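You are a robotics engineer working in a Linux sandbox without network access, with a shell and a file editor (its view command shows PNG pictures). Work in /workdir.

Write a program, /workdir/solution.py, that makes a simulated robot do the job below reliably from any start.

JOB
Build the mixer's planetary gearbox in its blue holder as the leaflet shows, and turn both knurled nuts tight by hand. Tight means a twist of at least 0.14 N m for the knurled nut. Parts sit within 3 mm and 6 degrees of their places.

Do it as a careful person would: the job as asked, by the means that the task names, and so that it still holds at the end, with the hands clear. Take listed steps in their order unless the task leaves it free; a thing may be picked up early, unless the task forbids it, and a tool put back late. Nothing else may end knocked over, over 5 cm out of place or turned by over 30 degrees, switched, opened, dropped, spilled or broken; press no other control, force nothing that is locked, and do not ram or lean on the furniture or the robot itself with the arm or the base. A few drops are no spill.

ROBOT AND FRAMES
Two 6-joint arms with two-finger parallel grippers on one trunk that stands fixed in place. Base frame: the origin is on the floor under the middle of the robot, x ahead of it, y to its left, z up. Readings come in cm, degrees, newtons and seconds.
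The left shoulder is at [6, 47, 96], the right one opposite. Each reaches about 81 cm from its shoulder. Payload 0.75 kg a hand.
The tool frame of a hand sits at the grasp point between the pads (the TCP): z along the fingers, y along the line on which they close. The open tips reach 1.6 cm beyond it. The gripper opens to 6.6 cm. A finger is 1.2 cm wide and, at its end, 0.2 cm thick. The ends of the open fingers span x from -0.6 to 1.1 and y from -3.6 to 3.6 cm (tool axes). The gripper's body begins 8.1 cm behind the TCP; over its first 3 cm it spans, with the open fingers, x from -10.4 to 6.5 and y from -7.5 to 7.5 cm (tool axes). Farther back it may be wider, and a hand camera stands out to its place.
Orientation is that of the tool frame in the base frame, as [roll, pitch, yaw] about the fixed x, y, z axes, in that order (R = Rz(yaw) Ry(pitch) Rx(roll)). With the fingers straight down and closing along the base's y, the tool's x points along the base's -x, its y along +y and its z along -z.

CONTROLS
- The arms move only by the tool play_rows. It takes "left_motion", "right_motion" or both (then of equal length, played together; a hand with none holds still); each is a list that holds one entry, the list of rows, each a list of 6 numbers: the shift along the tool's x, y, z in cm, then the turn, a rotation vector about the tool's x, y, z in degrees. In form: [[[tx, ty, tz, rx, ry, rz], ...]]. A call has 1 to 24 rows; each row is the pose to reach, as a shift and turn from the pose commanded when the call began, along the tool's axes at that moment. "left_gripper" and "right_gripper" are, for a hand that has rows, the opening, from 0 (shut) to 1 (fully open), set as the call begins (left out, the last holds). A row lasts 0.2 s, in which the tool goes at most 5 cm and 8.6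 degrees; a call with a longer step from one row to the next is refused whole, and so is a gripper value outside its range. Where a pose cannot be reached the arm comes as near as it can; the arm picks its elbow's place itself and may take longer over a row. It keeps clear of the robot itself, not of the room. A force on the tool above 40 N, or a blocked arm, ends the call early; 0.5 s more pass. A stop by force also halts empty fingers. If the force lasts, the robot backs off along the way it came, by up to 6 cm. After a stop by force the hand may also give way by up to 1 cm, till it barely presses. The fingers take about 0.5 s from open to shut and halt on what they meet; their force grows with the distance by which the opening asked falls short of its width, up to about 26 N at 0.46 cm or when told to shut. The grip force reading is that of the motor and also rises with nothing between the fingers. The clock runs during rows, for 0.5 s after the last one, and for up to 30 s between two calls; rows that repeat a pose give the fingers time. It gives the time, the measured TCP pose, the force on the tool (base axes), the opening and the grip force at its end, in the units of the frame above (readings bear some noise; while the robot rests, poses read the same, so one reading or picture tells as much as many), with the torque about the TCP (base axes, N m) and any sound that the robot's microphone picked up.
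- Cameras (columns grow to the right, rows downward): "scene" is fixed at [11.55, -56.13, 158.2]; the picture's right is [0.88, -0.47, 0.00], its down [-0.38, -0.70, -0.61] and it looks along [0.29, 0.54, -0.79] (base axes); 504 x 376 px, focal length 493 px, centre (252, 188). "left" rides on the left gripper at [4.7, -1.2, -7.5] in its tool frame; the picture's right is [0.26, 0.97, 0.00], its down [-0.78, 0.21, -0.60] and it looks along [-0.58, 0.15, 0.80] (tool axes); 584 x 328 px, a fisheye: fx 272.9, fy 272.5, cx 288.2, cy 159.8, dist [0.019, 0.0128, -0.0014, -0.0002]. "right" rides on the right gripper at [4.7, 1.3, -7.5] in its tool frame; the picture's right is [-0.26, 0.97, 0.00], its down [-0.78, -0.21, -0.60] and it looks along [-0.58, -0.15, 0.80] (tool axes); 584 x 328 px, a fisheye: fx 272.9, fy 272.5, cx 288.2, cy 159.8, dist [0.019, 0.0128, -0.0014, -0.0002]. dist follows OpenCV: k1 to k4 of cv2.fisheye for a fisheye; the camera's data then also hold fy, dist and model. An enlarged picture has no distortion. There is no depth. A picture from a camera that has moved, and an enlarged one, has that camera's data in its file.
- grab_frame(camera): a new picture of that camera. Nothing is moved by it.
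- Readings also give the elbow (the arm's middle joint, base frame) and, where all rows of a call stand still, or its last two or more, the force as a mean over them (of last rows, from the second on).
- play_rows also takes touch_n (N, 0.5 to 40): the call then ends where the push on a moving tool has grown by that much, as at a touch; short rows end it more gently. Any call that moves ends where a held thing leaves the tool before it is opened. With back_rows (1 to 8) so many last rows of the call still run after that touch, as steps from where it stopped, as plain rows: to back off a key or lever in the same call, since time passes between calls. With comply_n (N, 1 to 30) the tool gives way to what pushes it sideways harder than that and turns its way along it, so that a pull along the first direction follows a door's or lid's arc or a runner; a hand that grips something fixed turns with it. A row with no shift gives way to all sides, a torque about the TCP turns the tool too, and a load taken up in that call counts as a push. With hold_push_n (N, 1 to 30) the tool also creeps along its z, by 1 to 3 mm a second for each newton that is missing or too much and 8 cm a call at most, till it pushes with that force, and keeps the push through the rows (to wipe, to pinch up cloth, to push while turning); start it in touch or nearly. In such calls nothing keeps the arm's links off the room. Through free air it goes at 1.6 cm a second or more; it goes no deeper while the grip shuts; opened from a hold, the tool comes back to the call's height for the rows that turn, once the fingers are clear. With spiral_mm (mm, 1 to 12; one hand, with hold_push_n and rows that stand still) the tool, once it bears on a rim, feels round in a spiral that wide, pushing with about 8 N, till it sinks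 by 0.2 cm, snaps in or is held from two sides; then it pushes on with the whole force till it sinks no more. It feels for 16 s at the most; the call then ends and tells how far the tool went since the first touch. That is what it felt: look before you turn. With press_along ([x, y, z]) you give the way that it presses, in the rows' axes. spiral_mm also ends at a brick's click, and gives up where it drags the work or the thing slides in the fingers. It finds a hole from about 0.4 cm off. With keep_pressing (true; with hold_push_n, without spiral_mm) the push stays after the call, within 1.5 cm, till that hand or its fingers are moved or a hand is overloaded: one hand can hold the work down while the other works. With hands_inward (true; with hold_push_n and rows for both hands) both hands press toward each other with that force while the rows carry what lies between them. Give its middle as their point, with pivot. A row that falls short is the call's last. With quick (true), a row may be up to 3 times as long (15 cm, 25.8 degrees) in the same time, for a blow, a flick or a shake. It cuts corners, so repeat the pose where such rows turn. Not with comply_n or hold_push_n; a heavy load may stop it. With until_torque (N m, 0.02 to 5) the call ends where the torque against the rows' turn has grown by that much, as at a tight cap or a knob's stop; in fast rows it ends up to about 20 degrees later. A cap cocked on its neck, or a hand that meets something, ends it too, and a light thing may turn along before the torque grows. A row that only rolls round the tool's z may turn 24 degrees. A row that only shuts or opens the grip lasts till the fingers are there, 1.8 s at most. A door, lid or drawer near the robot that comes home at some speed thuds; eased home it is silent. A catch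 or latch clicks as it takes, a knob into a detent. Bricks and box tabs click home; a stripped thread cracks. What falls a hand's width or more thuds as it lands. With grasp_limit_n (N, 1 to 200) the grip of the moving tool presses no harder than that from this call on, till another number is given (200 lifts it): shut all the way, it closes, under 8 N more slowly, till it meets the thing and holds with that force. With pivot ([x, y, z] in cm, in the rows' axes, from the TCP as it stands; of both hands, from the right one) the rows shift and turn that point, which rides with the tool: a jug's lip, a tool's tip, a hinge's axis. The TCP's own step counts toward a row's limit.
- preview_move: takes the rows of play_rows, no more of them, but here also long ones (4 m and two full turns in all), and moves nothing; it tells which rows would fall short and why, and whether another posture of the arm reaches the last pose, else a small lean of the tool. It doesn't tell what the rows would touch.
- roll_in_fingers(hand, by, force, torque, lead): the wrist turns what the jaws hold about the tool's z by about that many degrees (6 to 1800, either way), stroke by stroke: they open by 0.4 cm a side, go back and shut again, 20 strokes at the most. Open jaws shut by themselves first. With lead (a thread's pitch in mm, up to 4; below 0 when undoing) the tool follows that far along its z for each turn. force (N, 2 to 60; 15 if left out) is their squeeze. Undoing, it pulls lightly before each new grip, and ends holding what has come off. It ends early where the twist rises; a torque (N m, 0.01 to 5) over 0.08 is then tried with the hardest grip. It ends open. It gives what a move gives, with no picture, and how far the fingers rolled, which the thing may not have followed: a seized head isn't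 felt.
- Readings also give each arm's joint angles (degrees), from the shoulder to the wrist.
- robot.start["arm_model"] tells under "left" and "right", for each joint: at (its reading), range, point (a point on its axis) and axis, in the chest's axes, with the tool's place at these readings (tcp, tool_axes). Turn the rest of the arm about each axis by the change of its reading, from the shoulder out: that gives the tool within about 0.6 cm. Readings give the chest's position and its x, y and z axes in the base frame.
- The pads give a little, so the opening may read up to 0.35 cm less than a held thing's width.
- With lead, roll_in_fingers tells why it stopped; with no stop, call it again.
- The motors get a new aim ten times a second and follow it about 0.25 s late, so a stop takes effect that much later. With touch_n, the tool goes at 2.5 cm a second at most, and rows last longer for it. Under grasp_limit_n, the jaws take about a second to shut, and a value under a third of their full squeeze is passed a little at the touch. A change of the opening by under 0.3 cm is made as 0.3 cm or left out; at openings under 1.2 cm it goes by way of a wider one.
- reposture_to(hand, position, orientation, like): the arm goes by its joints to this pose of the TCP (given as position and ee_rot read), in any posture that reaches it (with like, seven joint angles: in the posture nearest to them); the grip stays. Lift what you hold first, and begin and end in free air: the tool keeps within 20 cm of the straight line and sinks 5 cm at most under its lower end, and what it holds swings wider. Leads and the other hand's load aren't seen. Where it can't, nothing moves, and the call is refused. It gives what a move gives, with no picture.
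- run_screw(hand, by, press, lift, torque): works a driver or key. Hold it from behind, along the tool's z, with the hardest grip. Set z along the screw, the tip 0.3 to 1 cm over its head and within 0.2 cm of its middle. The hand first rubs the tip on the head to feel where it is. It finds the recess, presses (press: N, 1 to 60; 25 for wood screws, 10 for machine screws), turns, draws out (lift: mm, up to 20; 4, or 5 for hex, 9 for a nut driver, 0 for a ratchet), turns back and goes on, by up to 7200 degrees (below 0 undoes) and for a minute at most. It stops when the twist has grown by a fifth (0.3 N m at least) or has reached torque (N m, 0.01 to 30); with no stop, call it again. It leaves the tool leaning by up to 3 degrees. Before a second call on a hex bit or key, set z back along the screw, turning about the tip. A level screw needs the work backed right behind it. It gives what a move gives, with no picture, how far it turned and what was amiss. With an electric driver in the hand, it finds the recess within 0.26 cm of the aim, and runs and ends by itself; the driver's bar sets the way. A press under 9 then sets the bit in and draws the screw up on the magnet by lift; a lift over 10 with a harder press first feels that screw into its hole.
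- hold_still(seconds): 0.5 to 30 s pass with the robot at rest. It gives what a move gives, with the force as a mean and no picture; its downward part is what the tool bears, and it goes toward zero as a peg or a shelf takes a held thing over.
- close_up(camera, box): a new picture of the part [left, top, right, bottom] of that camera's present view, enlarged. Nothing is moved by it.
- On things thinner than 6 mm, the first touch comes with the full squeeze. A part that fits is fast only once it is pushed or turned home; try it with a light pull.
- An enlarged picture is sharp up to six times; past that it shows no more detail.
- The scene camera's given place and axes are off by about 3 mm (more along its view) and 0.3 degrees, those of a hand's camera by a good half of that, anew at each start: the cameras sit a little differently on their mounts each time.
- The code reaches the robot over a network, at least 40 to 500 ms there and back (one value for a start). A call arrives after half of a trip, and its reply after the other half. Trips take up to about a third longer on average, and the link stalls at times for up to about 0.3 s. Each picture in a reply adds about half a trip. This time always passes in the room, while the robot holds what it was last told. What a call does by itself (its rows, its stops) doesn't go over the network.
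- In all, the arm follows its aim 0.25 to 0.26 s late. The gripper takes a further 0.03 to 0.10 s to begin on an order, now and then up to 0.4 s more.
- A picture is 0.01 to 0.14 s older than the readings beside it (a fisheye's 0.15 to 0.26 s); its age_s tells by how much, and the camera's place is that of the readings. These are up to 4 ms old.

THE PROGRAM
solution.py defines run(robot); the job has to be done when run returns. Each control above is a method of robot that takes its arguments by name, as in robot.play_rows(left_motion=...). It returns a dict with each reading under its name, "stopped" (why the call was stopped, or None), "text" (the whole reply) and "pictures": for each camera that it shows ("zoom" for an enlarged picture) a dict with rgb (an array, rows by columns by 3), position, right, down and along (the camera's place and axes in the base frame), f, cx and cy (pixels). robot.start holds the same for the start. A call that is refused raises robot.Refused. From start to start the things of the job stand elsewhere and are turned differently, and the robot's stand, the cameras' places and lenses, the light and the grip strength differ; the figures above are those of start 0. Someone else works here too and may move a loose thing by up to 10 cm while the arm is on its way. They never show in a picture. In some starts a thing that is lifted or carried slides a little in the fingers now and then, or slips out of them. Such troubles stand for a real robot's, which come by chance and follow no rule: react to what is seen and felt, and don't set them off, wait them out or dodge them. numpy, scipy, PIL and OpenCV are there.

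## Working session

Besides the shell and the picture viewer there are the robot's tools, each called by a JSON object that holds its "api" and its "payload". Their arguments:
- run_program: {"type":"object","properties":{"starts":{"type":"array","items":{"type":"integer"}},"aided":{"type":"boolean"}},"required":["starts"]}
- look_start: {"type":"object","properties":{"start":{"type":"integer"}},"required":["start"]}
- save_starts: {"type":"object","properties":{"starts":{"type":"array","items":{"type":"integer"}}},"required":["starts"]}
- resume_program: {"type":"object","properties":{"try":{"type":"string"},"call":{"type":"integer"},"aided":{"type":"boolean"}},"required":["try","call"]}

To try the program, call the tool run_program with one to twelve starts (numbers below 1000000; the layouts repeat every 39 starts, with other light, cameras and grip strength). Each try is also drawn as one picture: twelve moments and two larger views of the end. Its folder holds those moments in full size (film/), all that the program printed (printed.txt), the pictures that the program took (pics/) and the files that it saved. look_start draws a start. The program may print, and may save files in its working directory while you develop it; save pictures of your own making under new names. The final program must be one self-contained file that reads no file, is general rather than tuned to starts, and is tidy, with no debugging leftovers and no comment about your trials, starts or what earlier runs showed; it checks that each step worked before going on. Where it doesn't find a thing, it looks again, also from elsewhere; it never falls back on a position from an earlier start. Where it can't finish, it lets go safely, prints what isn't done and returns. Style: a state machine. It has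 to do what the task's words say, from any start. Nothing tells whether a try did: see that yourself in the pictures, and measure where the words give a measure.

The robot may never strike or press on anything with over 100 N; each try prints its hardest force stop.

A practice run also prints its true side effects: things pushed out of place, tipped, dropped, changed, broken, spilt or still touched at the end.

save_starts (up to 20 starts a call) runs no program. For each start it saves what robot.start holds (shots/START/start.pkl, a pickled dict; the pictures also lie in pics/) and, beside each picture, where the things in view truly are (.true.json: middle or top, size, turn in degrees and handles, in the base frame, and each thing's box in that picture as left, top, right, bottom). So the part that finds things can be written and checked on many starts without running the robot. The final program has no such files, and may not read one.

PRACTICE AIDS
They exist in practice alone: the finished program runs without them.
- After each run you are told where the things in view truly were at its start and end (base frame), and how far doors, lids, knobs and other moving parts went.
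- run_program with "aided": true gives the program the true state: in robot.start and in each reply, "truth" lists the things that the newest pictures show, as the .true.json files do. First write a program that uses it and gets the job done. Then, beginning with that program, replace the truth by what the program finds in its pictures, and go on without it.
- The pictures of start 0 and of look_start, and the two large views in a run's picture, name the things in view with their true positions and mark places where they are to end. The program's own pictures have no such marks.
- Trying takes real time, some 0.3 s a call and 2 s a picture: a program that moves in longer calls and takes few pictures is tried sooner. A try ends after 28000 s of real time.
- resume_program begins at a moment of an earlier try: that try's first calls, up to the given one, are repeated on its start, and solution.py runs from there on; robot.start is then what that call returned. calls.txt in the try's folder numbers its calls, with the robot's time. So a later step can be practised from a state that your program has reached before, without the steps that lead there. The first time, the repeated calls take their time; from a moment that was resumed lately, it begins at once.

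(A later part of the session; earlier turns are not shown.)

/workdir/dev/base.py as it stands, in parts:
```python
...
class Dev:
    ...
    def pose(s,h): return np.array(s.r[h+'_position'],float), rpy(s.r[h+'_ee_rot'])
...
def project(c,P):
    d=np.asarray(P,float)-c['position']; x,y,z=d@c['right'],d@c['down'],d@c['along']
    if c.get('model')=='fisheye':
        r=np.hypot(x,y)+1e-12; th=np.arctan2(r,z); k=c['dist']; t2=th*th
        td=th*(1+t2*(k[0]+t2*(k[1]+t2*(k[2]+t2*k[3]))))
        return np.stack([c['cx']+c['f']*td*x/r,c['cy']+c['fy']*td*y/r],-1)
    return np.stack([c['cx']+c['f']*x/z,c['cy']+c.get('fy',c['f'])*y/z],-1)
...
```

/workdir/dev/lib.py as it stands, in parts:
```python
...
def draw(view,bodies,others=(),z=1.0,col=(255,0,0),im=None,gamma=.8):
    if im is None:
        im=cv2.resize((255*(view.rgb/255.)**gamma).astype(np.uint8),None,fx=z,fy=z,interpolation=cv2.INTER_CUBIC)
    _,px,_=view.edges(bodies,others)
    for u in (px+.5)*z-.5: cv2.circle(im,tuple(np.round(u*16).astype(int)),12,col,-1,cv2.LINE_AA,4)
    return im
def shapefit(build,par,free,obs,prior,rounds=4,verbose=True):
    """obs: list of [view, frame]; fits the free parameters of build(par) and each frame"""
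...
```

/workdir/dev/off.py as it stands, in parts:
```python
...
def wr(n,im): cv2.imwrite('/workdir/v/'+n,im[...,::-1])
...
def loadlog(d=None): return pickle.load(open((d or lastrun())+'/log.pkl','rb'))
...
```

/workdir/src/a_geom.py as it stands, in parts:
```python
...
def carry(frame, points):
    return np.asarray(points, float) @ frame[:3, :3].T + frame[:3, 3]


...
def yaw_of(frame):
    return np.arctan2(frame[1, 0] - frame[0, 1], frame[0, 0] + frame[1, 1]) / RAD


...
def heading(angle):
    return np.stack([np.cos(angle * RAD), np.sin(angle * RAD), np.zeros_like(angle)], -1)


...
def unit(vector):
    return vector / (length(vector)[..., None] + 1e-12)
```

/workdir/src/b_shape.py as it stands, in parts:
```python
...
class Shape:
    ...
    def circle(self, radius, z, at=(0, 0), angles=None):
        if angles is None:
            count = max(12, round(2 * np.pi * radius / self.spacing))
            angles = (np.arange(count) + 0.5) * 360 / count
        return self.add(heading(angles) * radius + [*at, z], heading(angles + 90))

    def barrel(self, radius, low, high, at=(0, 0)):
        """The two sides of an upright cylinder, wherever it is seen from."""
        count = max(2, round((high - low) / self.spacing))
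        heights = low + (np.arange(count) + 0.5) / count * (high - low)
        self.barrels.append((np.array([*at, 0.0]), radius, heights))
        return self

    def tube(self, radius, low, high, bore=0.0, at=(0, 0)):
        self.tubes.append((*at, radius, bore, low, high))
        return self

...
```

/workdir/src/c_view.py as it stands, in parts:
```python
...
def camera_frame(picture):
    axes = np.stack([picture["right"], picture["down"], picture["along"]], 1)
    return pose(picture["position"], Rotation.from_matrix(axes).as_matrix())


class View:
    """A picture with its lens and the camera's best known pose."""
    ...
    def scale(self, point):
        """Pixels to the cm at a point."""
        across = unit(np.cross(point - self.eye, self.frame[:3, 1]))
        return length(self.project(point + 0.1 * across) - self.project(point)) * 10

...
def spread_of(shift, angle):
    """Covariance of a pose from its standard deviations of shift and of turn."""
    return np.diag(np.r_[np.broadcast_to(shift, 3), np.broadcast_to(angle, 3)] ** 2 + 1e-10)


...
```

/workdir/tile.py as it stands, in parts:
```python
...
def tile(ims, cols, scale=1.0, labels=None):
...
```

View /workdir/v/a.png

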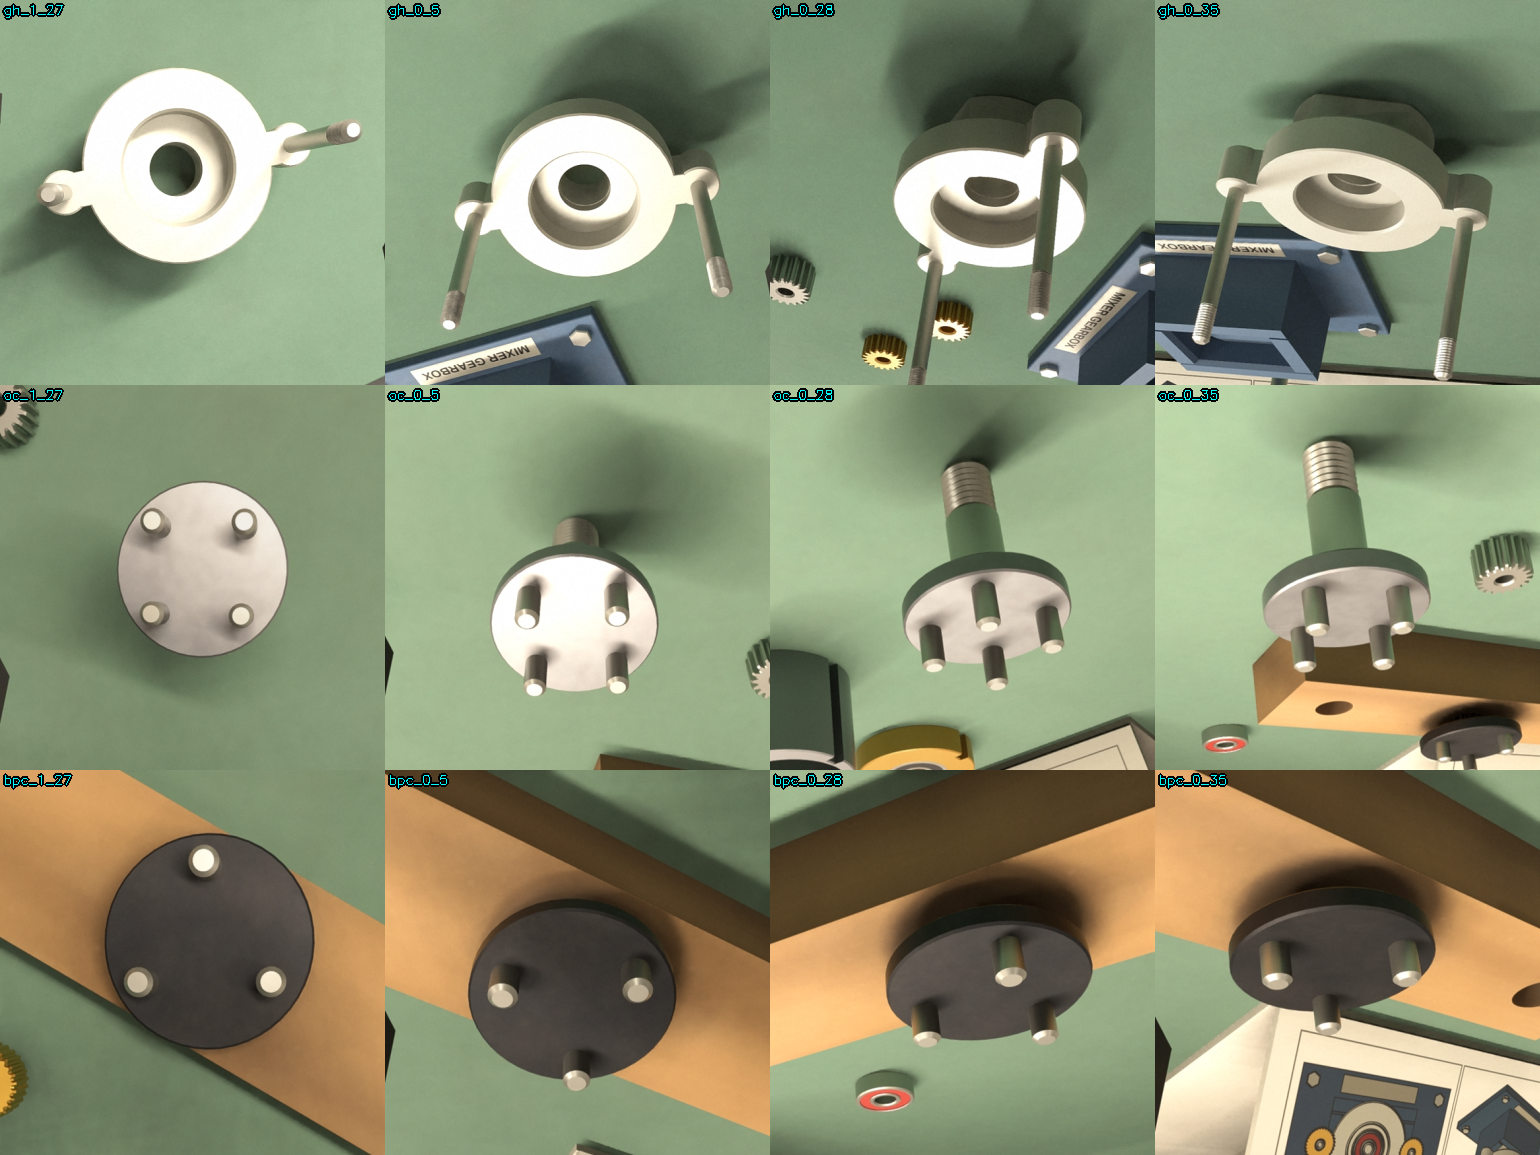

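View /workdir/v/b.png

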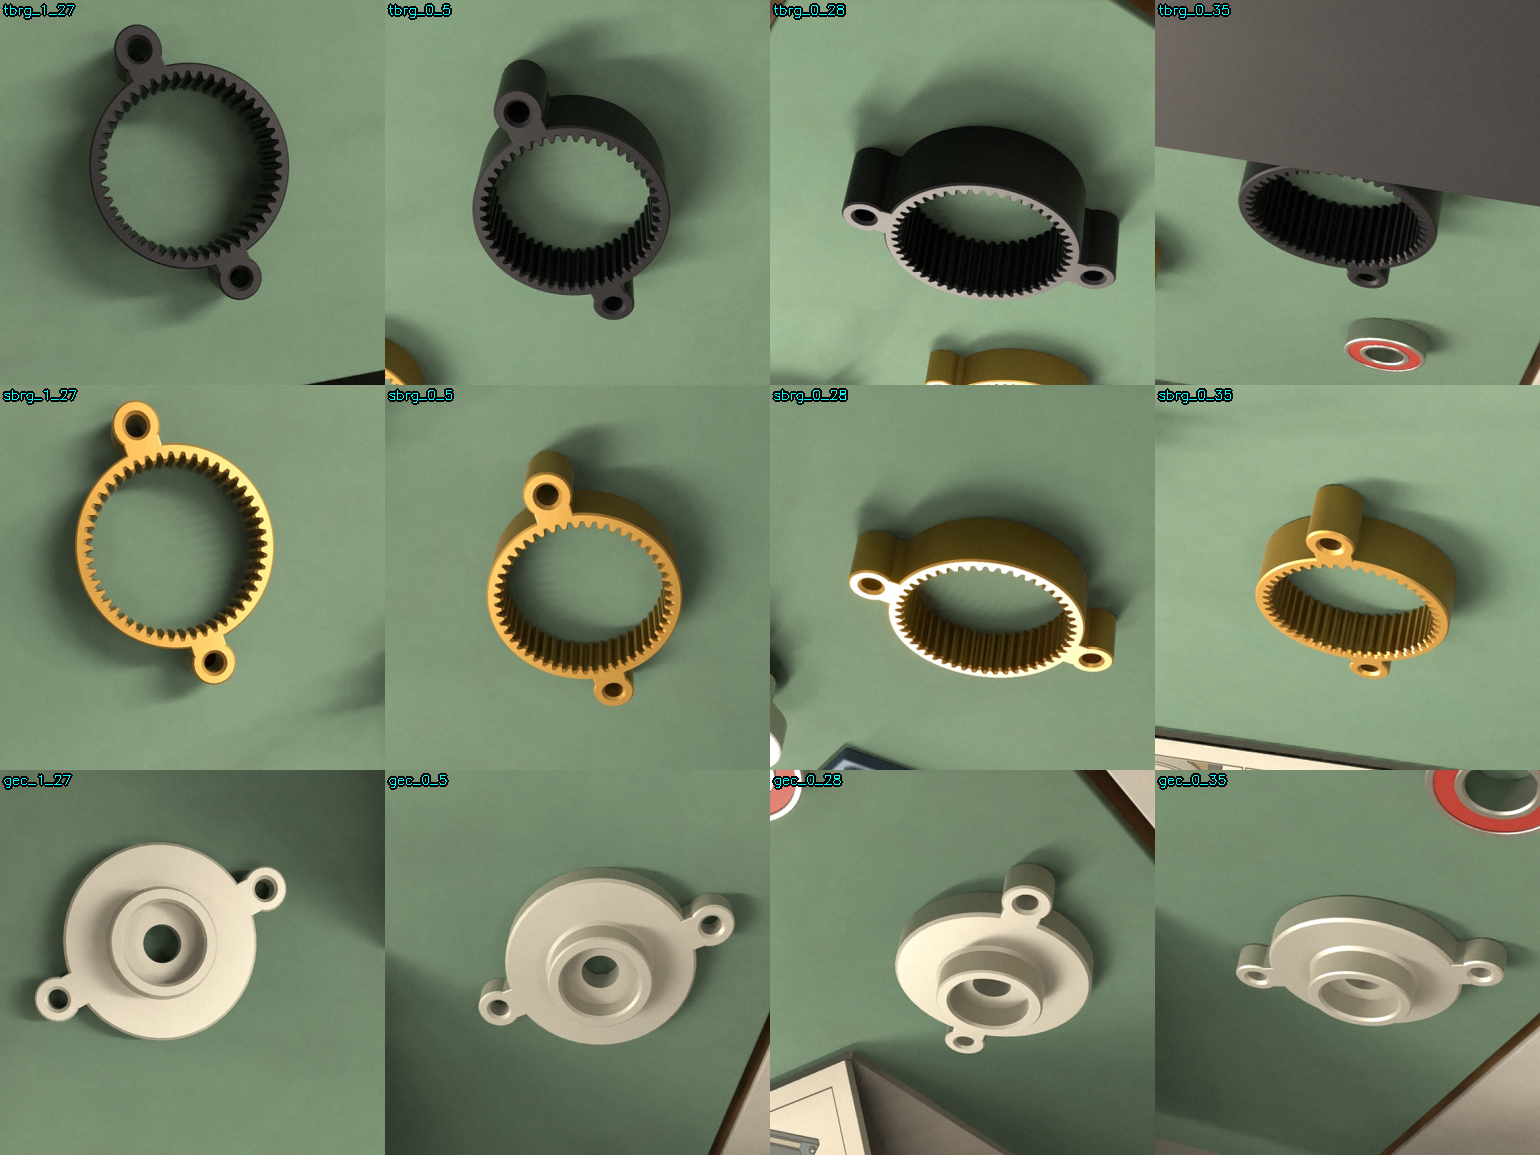

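View /workdir/v/c.png

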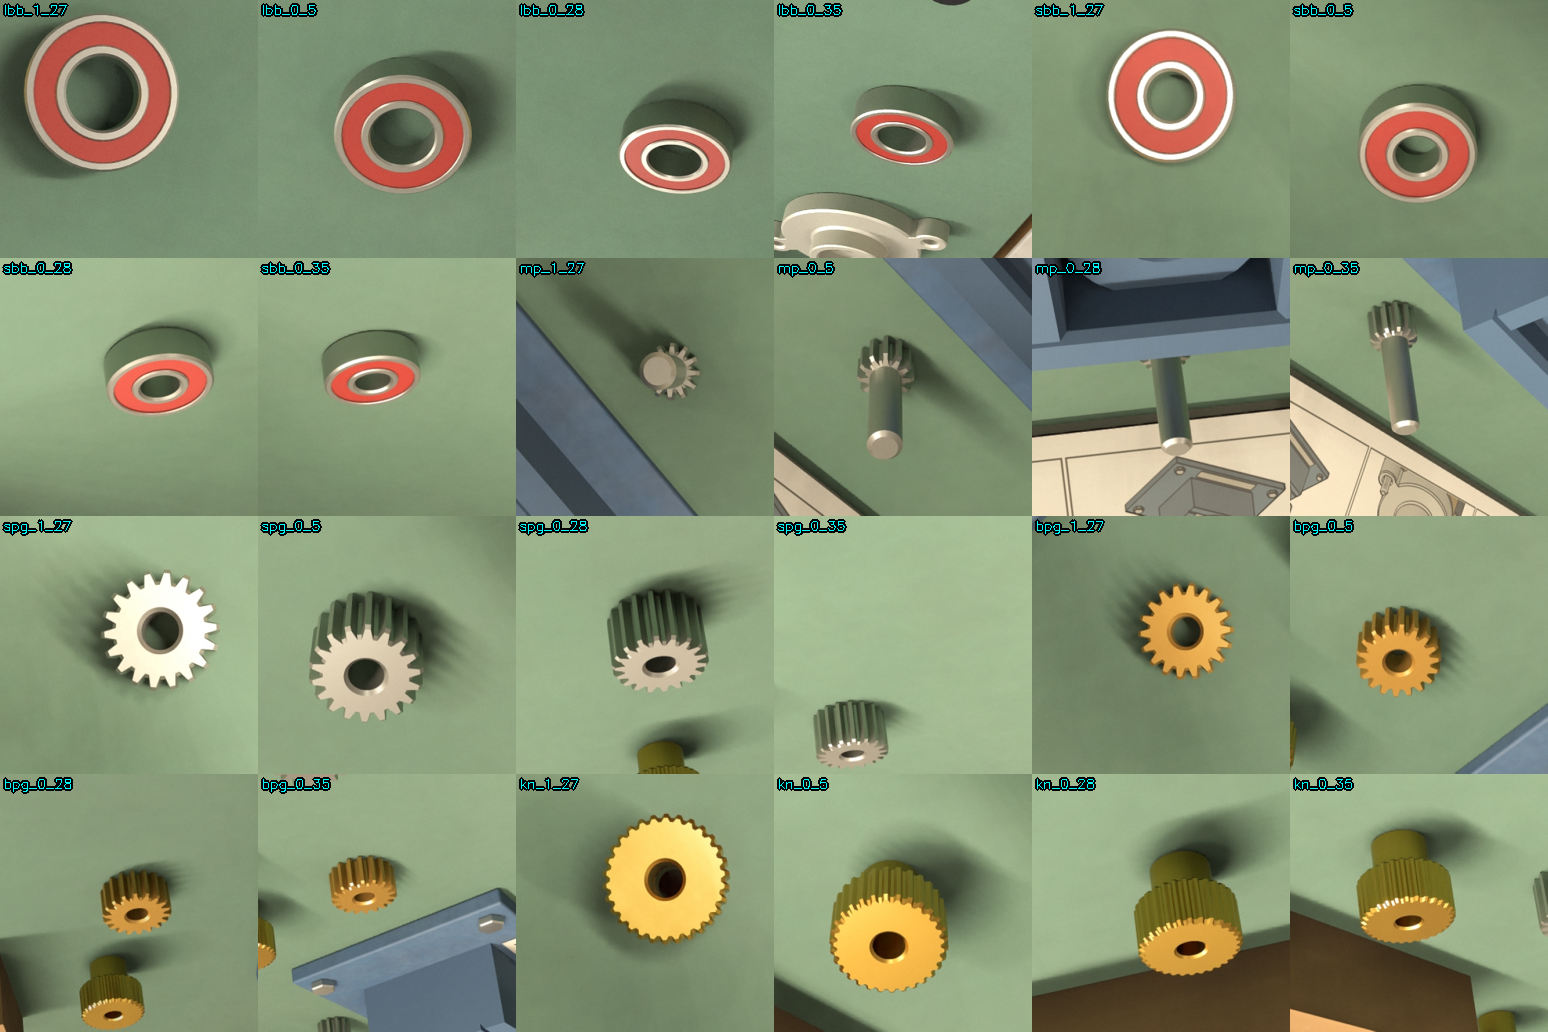

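```bash
cd /workdir; cat > /tmp/p.py <<'E'
exec(open('/workdir/dev/lib.py').read())
D=loadlog('runs/010_start1'); L=D['log']
print([(l['tag'],l['r']['stopped']) for l in L if l['r']['stopped']])
def teeth(s,n,rt,rr,z,wt=.07,wr=.2):
    for a in np.arange(n)*360/n:
        u,v=heading(a),heading(a+90)
        for k in(-1,1): s.add([(u*rt+v*k*wt/2+u*rr+v*k*wr/2)/2+[0,0,z]],unit(u*(rt-rr)+v*k*(wt-wr)/2))
        s.add([u*rt+[0,0,z]],v)
def ears(s,p,lo,hi,hole=True):
    for k in(-1,1):
        at=(0,k*p['ey']); s.tube(p['er'],lo,hi,p['eh']-.08 if hole else 0,at).barrel(p['er'],lo,hi,at).box((-.35,.35),(k*2.7,k*3.1),(lo,hi))
        a=np.arange(-135,136,15.)+90*k
        s.circle(p['er'],hi-.02,at,a).circle(p['er'],lo+.02,at,a)
        if hole: s.circle(p['eh'],hi,at)
def drum(s,r,lo,hi,bore=0): return s.tube(r,lo,hi,bore).barrel(r,lo,hi).circle(r,hi-.02).circle(r,lo+.02)
def gh(p):
    s=Shape(); drum(s,p['R'],p['z1'],p['z2'],1.6); s.tube(2.,0,p['z1']); s.tube(1.7,p['z1'],p['zf'],p['hr']); s.circle(p['sr'],p['z2']).circle(p['hr'],p['zf']).circle(p['sr2'],p['zf'])
    ears(s,p,p['z1'],p['z2'],False)
    for k in(-1,1): at=(0,k*p['ey']); s.tube(p['st'],p['z2'],p['zt'],0,at).barrel(p['st'],p['z2'],p['zt']-.1,at).circle(p['tr'],p['zt'],at)
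    return s
def ring(p):
    s=Shape(); drum(s,p['R'],0,p['h'],p['ri']); ears(s,p,0,p['h']); return s
def gec(p):
    s=Shape(); drum(s,p['R'],0,p['h'],.5); ears(s,p,0,p['h']); s.tube(p['br'],p['h'],p['H'],1.1).barrel(p['br'],p['h'],p['H']).circle(p['br'],p['H']-.02).circle(p['br'],p['h']).circle(p['sr'],p['H']).circle(p['hr'],p['zf']); return s
def carrier(n):
  def f(p):
    s=Shape(.1); drum(s,p['R'],p['z1'],p['z2'])
    if n==4: s.tube(p['s1'],p['zs'],p['z1']).barrel(p['s1'],p['zs'],p['z1']).tube(p['s0'],0,p['zs']).barrel(p['s0'],.1,p['zs']).circle(p['s0'],.1).circle(p['s1'],p['zs'])
    for at in heading(np.arange(n)*360./n)[:,:2]*p['pc']:
        s.tube(p['pr'],p['z2'],p['zt']-.1,0,at).barrel(p['pr'],p['z2'],p['zt']-.1,at).circle(p['tr'],p['zt'],at).circle(p['pr'],p['zc'],at)
    return s
  return f
def bb(p): s=Shape(.08); drum(s,p['R'],0,p['h'],p['ri']); return s.circle(p['ri'],p['h']).circle(p['r1'],p['h']).circle(p['r2'],p['h'])
def pg(p):
    s=Shape(.06); s.tube(p['rr'],0,p['h'],.3); teeth(s,18,p['rt'],p['rr'],p['h']); s.circle(p['ri'],p['h']).barrel(p['rb'],0,p['h']); s.circle(p['rb'],0,angles=np.arange(18)*20.); return s
def mp(p):
    s=Shape(.08); s.tube(p['rr'],0,p['h']); teeth(s,12,p['rt'],p['rr'],p['h']); s.barrel(p['rb'],0,p['h']).circle(p['rb'],0,angles=np.arange(12)*30.)
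    return s.tube(p['sr'],p['h'],p['H']-.1).barrel(p['sr'],p['h'],p['H']-.1).circle(p['tr'],p['H']).circle(p['sr'],p['zc'])
def kn(p):
    s=Shape(.06); drum(s,p['R'],p['z1'],p['H'],.25); s.tube(p['cr'],0,p['z1']).barrel(p['cr'],0,p['z1']).circle(p['cr'],.02).circle(p['ri'],p['H']); return s
E_=dict(ey=3.45,er=.6,eh=.38)
M=dict(gh=(gh,dict(R=2.8,z1=1.3,z2=2.4,zf=1.5,hr=.85,sr=1.7,sr2=1.62,st=.25,zt=7.5,tr=.18,**E_),('R','zt','eh'),(35.1,2.9,74,-102+90)),
 tbrg=(ring,dict(R=2.8,h=2.,ri=2.35,**E_),('R','ri'),(32.6,23.1,74,-164+90)), sbrg=(ring,dict(R=2.8,h=1.4,ri=2.35,**E_),('R','ri'),(40.2,13.6,74,-173+90)),
 gec=(gec,dict(R=2.8,h=.8,H=1.6,br=1.5,sr=1.2,hr=.55,zf=.9,**E_),('R',),(53.7,24.8,74,125+90)),
 oc=(carrier(4),dict(R=2.15,z1=4.3,z2=4.8,s1=.75,s0=.7,zs=1.5,pc=1.5,pr=.3,tr=.2,zt=6.,zc=5.9),('pc','zt'),(37.1,-40.6,74,153)),
 bpc=(carrier(3),dict(R=2.15,z1=1.35,z2=1.7,pc=1.5,pr=.3,tr=.2,zt=2.6,zc=2.5),('pc','zt'),(48.2,-28.5,76,-90)),
 lbb=(bb,dict(R=1.6,h=.9,ri=.78,r1=.95,r2=1.43),('R',),(44.6,24.8,74,0)), sbb=(bb,dict(R=1.1,h=.7,ri=.43,r1=.58,r2=.97),('R',),(58,-35.4,74,0)),
 spg=(pg,dict(rt=.97,rr=.78,h=1.2,ri=.38,rb=.95),('h','rr'),(40.9,-20.5,74,49)), bpg=(pg,dict(rt=.97,rr=.78,h=.9,ri=.38,rb=.95),('h','rr'),(43.7,-13.8,74,20)),
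 mp=(mp,dict(rt=.68,rr=.48,rb=.66,h=1.,sr=.4,H=3.8,tr=.3,zc=3.7),('H','rr'),(51.2,-4.5,74,167)), kn=(kn,dict(R=1.,z1=.9,H=1.9,cr=.55,ri=.33),('H',),(42.4,-25,74,0)))
ims=[]
for n in sys.argv[1:]:
    b,par,fixed,(x,y,z,yaw)=M[n]; obs=[]
    for l in L:
        if (l['tag'] or '').startswith(n+'_') and l['tag'] not in('tbrg_0_35','mp_0_28','spg_0_35'):
            c=l['r']['pictures']['zoom']; v=View(c,camera_frame(l['cam']) if 'cam' in l else None); best=(0,)
            for xy in ([(x,y)] if n!='spg' else [(x,y),(36.7,-24.3)]):
              for dy in {'oc':(0,45),'bpc':(0,30,60,90),'spg':(0,5,10,15),'bpg':(0,5,10,15),'mp':(0,8,15,22)}.get(n,(0,)):
                T=pose([*xy,z],yaw=yaw+dy); f=fit([v],[(b(par),T)],T[:3,3],spread_of(.4,[.7,.7,3]),search=1.2,reach=.15,grain=.04)
                if f.match>best[0]: best=(f.match,f.motion@T)
            if best[0]>0: obs.append([v,best[1]])
    print(n,end=' ')
    par=shapefit(b,par,[k for k in par if k not in fixed],obs,spread_of(.5,[.3,.3,3]),8)
    print('   last z',[round(o[1][2,3],2) for o in obs],'yaw',[round(yaw_of(o[1])) for o in obs])
    for v,T in obs[:1]+obs[2:3]: 
        u=v.project(carry(T,[0,0,par.get('zt',par.get('H',1))/2])); s=int(min(290,v.scale(T[:3,3])*(par.get('R',1.3)+1.7))); im=draw(v,[(b(par),T)],z=2)
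        ims.append(cv2.resize(cv2.getRectSubPix(im,(4*s,4*s),tuple(map(float,u*2))),(384,384),interpolation=cv2.INTER_AREA))
wr('a.png',tile(ims,4))
E
python3 /tmp/p.py gh tbrg sbrg gec oc bpc; cp v/a.png v/b.png;  python3 /tmp/p.py lbb sbb spg bpg mp kn
```

```text
[('press', 'stopped in row 1 (right hand): the force on the tool passed its limit at 46 N (the readings are from after the stop); the commanded pose is now the measured one'), ('press', 'stopped in row 1 (right hand): the force on the tool passed its limit at 45 N (the readings are from after the stop); the commanded pose is now the measured one'), ('press', 'stopped in row 1 (right hand): the force on the tool passed its limit at 45 N (the readings are from after the stop); the commanded pose is now the measured one')]
gh z1=1.204 z2=2.344 zf=1.439 hr=0.818 sr=1.706 sr2=1.620 st=0.242 tr=0.178 ey=3.438 er=0.632 match 0.81
   last z [np.float64(73.72), np.float64(73.44), np.float64(73.96), np.float64(73.71), np.float64(73.33)] yaw [-11, -11, -11, -9, -12]
tbrg h=2.035 ey=3.438 er=0.622 eh=0.376 match 0.84
   last z [np.float64(73.36), np.float64(73.43), np.float64(73.94), np.float64(73.59)] yaw [-73, -73, -73, -73]
sbrg h=1.430 ey=3.421 er=0.631 eh=0.376 match 0.81
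   last z [np.float64(73.42), np.float64(73.45), np.float64(74.02), np.float64(73.74), np.float64(73.48)] yaw [-82, -82, -82, -81, -83]
gec h=0.722 H=1.584 br=1.470 sr=1.199 hr=0.546 zf=0.872 ey=3.422 er=0.632 eh=0.338 match 0.75
   last z [np.float64(73.52), np.float64(73.51), np.float64(74.1), np.float64(73.7), np.float64(73.29)] yaw [-144, -144, -144, -144, -145]
oc R=2.141 z1=4.315 z2=4.846 s1=0.731 s0=0.694 zs=1.614 pr=0.291 tr=0.200 zc=5.907 match 0.85
   last z [np.float64(73.29), np.float64(73.56), np.float64(73.49), np.float64(73.13), np.float64(73.22)] yaw [152, 153, 154, 153, 153]
bpc R=2.147 z1=1.357 z2=1.765 pr=0.290 tr=0.202 zc=2.504 match 0.70
   last z [np.float64(75.56), np.float64(75.81), np.float64(75.28), np.float64(75.13), np.float64(75.86)] yaw [-90, -90, -89, -90, -90]
[('press', 'stopped in row 1 (right hand): the force on the tool passed its limit at 46 N (the readings are from after the stop); the commanded pose is now the measured one'), ('press', 'stopped in row 1 (right hand): the force on the tool passed its limit at 45 N (the readings are from after the stop); the commanded pose is now the measured one'), ('press', 'stopped in row 1 (right hand): the force on the tool passed its limit at 45 N (the readings are from after the stop); the commanded pose is now the measured one')]
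lbb h=0.913 ri=0.780 r1=0.966 r2=1.423 match 0.81
   last z [np.float64(73.31), np.float64(73.29), np.float64(74.01), np.float64(73.4), np.float64(72.75)] yaw [0, 0, 0, 0, 0]
sbb h=0.693 ri=0.415 r1=0.581 r2=0.985 match 0.82
   last z [np.float64(72.83), np.float64(73.34), np.float64(73.45), np.float64(73.1), np.float64(72.17)] yaw [0, 0, 0, 0, 0]
spg rt=0.960 ri=0.381 rb=0.989 match 0.74
   last z [np.float64(73.65), np.float64(73.56), np.float64(73.5), np.float64(73.46)] yaw [57, 57, 58, 49]
bpg rt=0.934 ri=0.382 rb=0.984 match 0.79
   last z [np.float64(73.49), np.float64(73.48), np.float64(73.43), np.float64(73.1), np.float64(73.86)] yaw [20, 41, 41, 40, 40]
mp rt=0.595 rb=0.684 h=0.982 sr=0.391 tr=0.292 zc=3.690 match 0.69
   last z [np.float64(73.69), np.float64(73.64), np.float64(73.18), np.float64(72.3)] yaw [167, 167, 167, 167]
kn R=0.991 z1=0.968 cr=0.589 ri=0.309 match 0.51
   last z [np.float64(72.99), np.float64(73.59), np.float64(73.9), np.float64(73.45), np.float64(75.32)] yaw [0, -1, -2, -2, 0]
```

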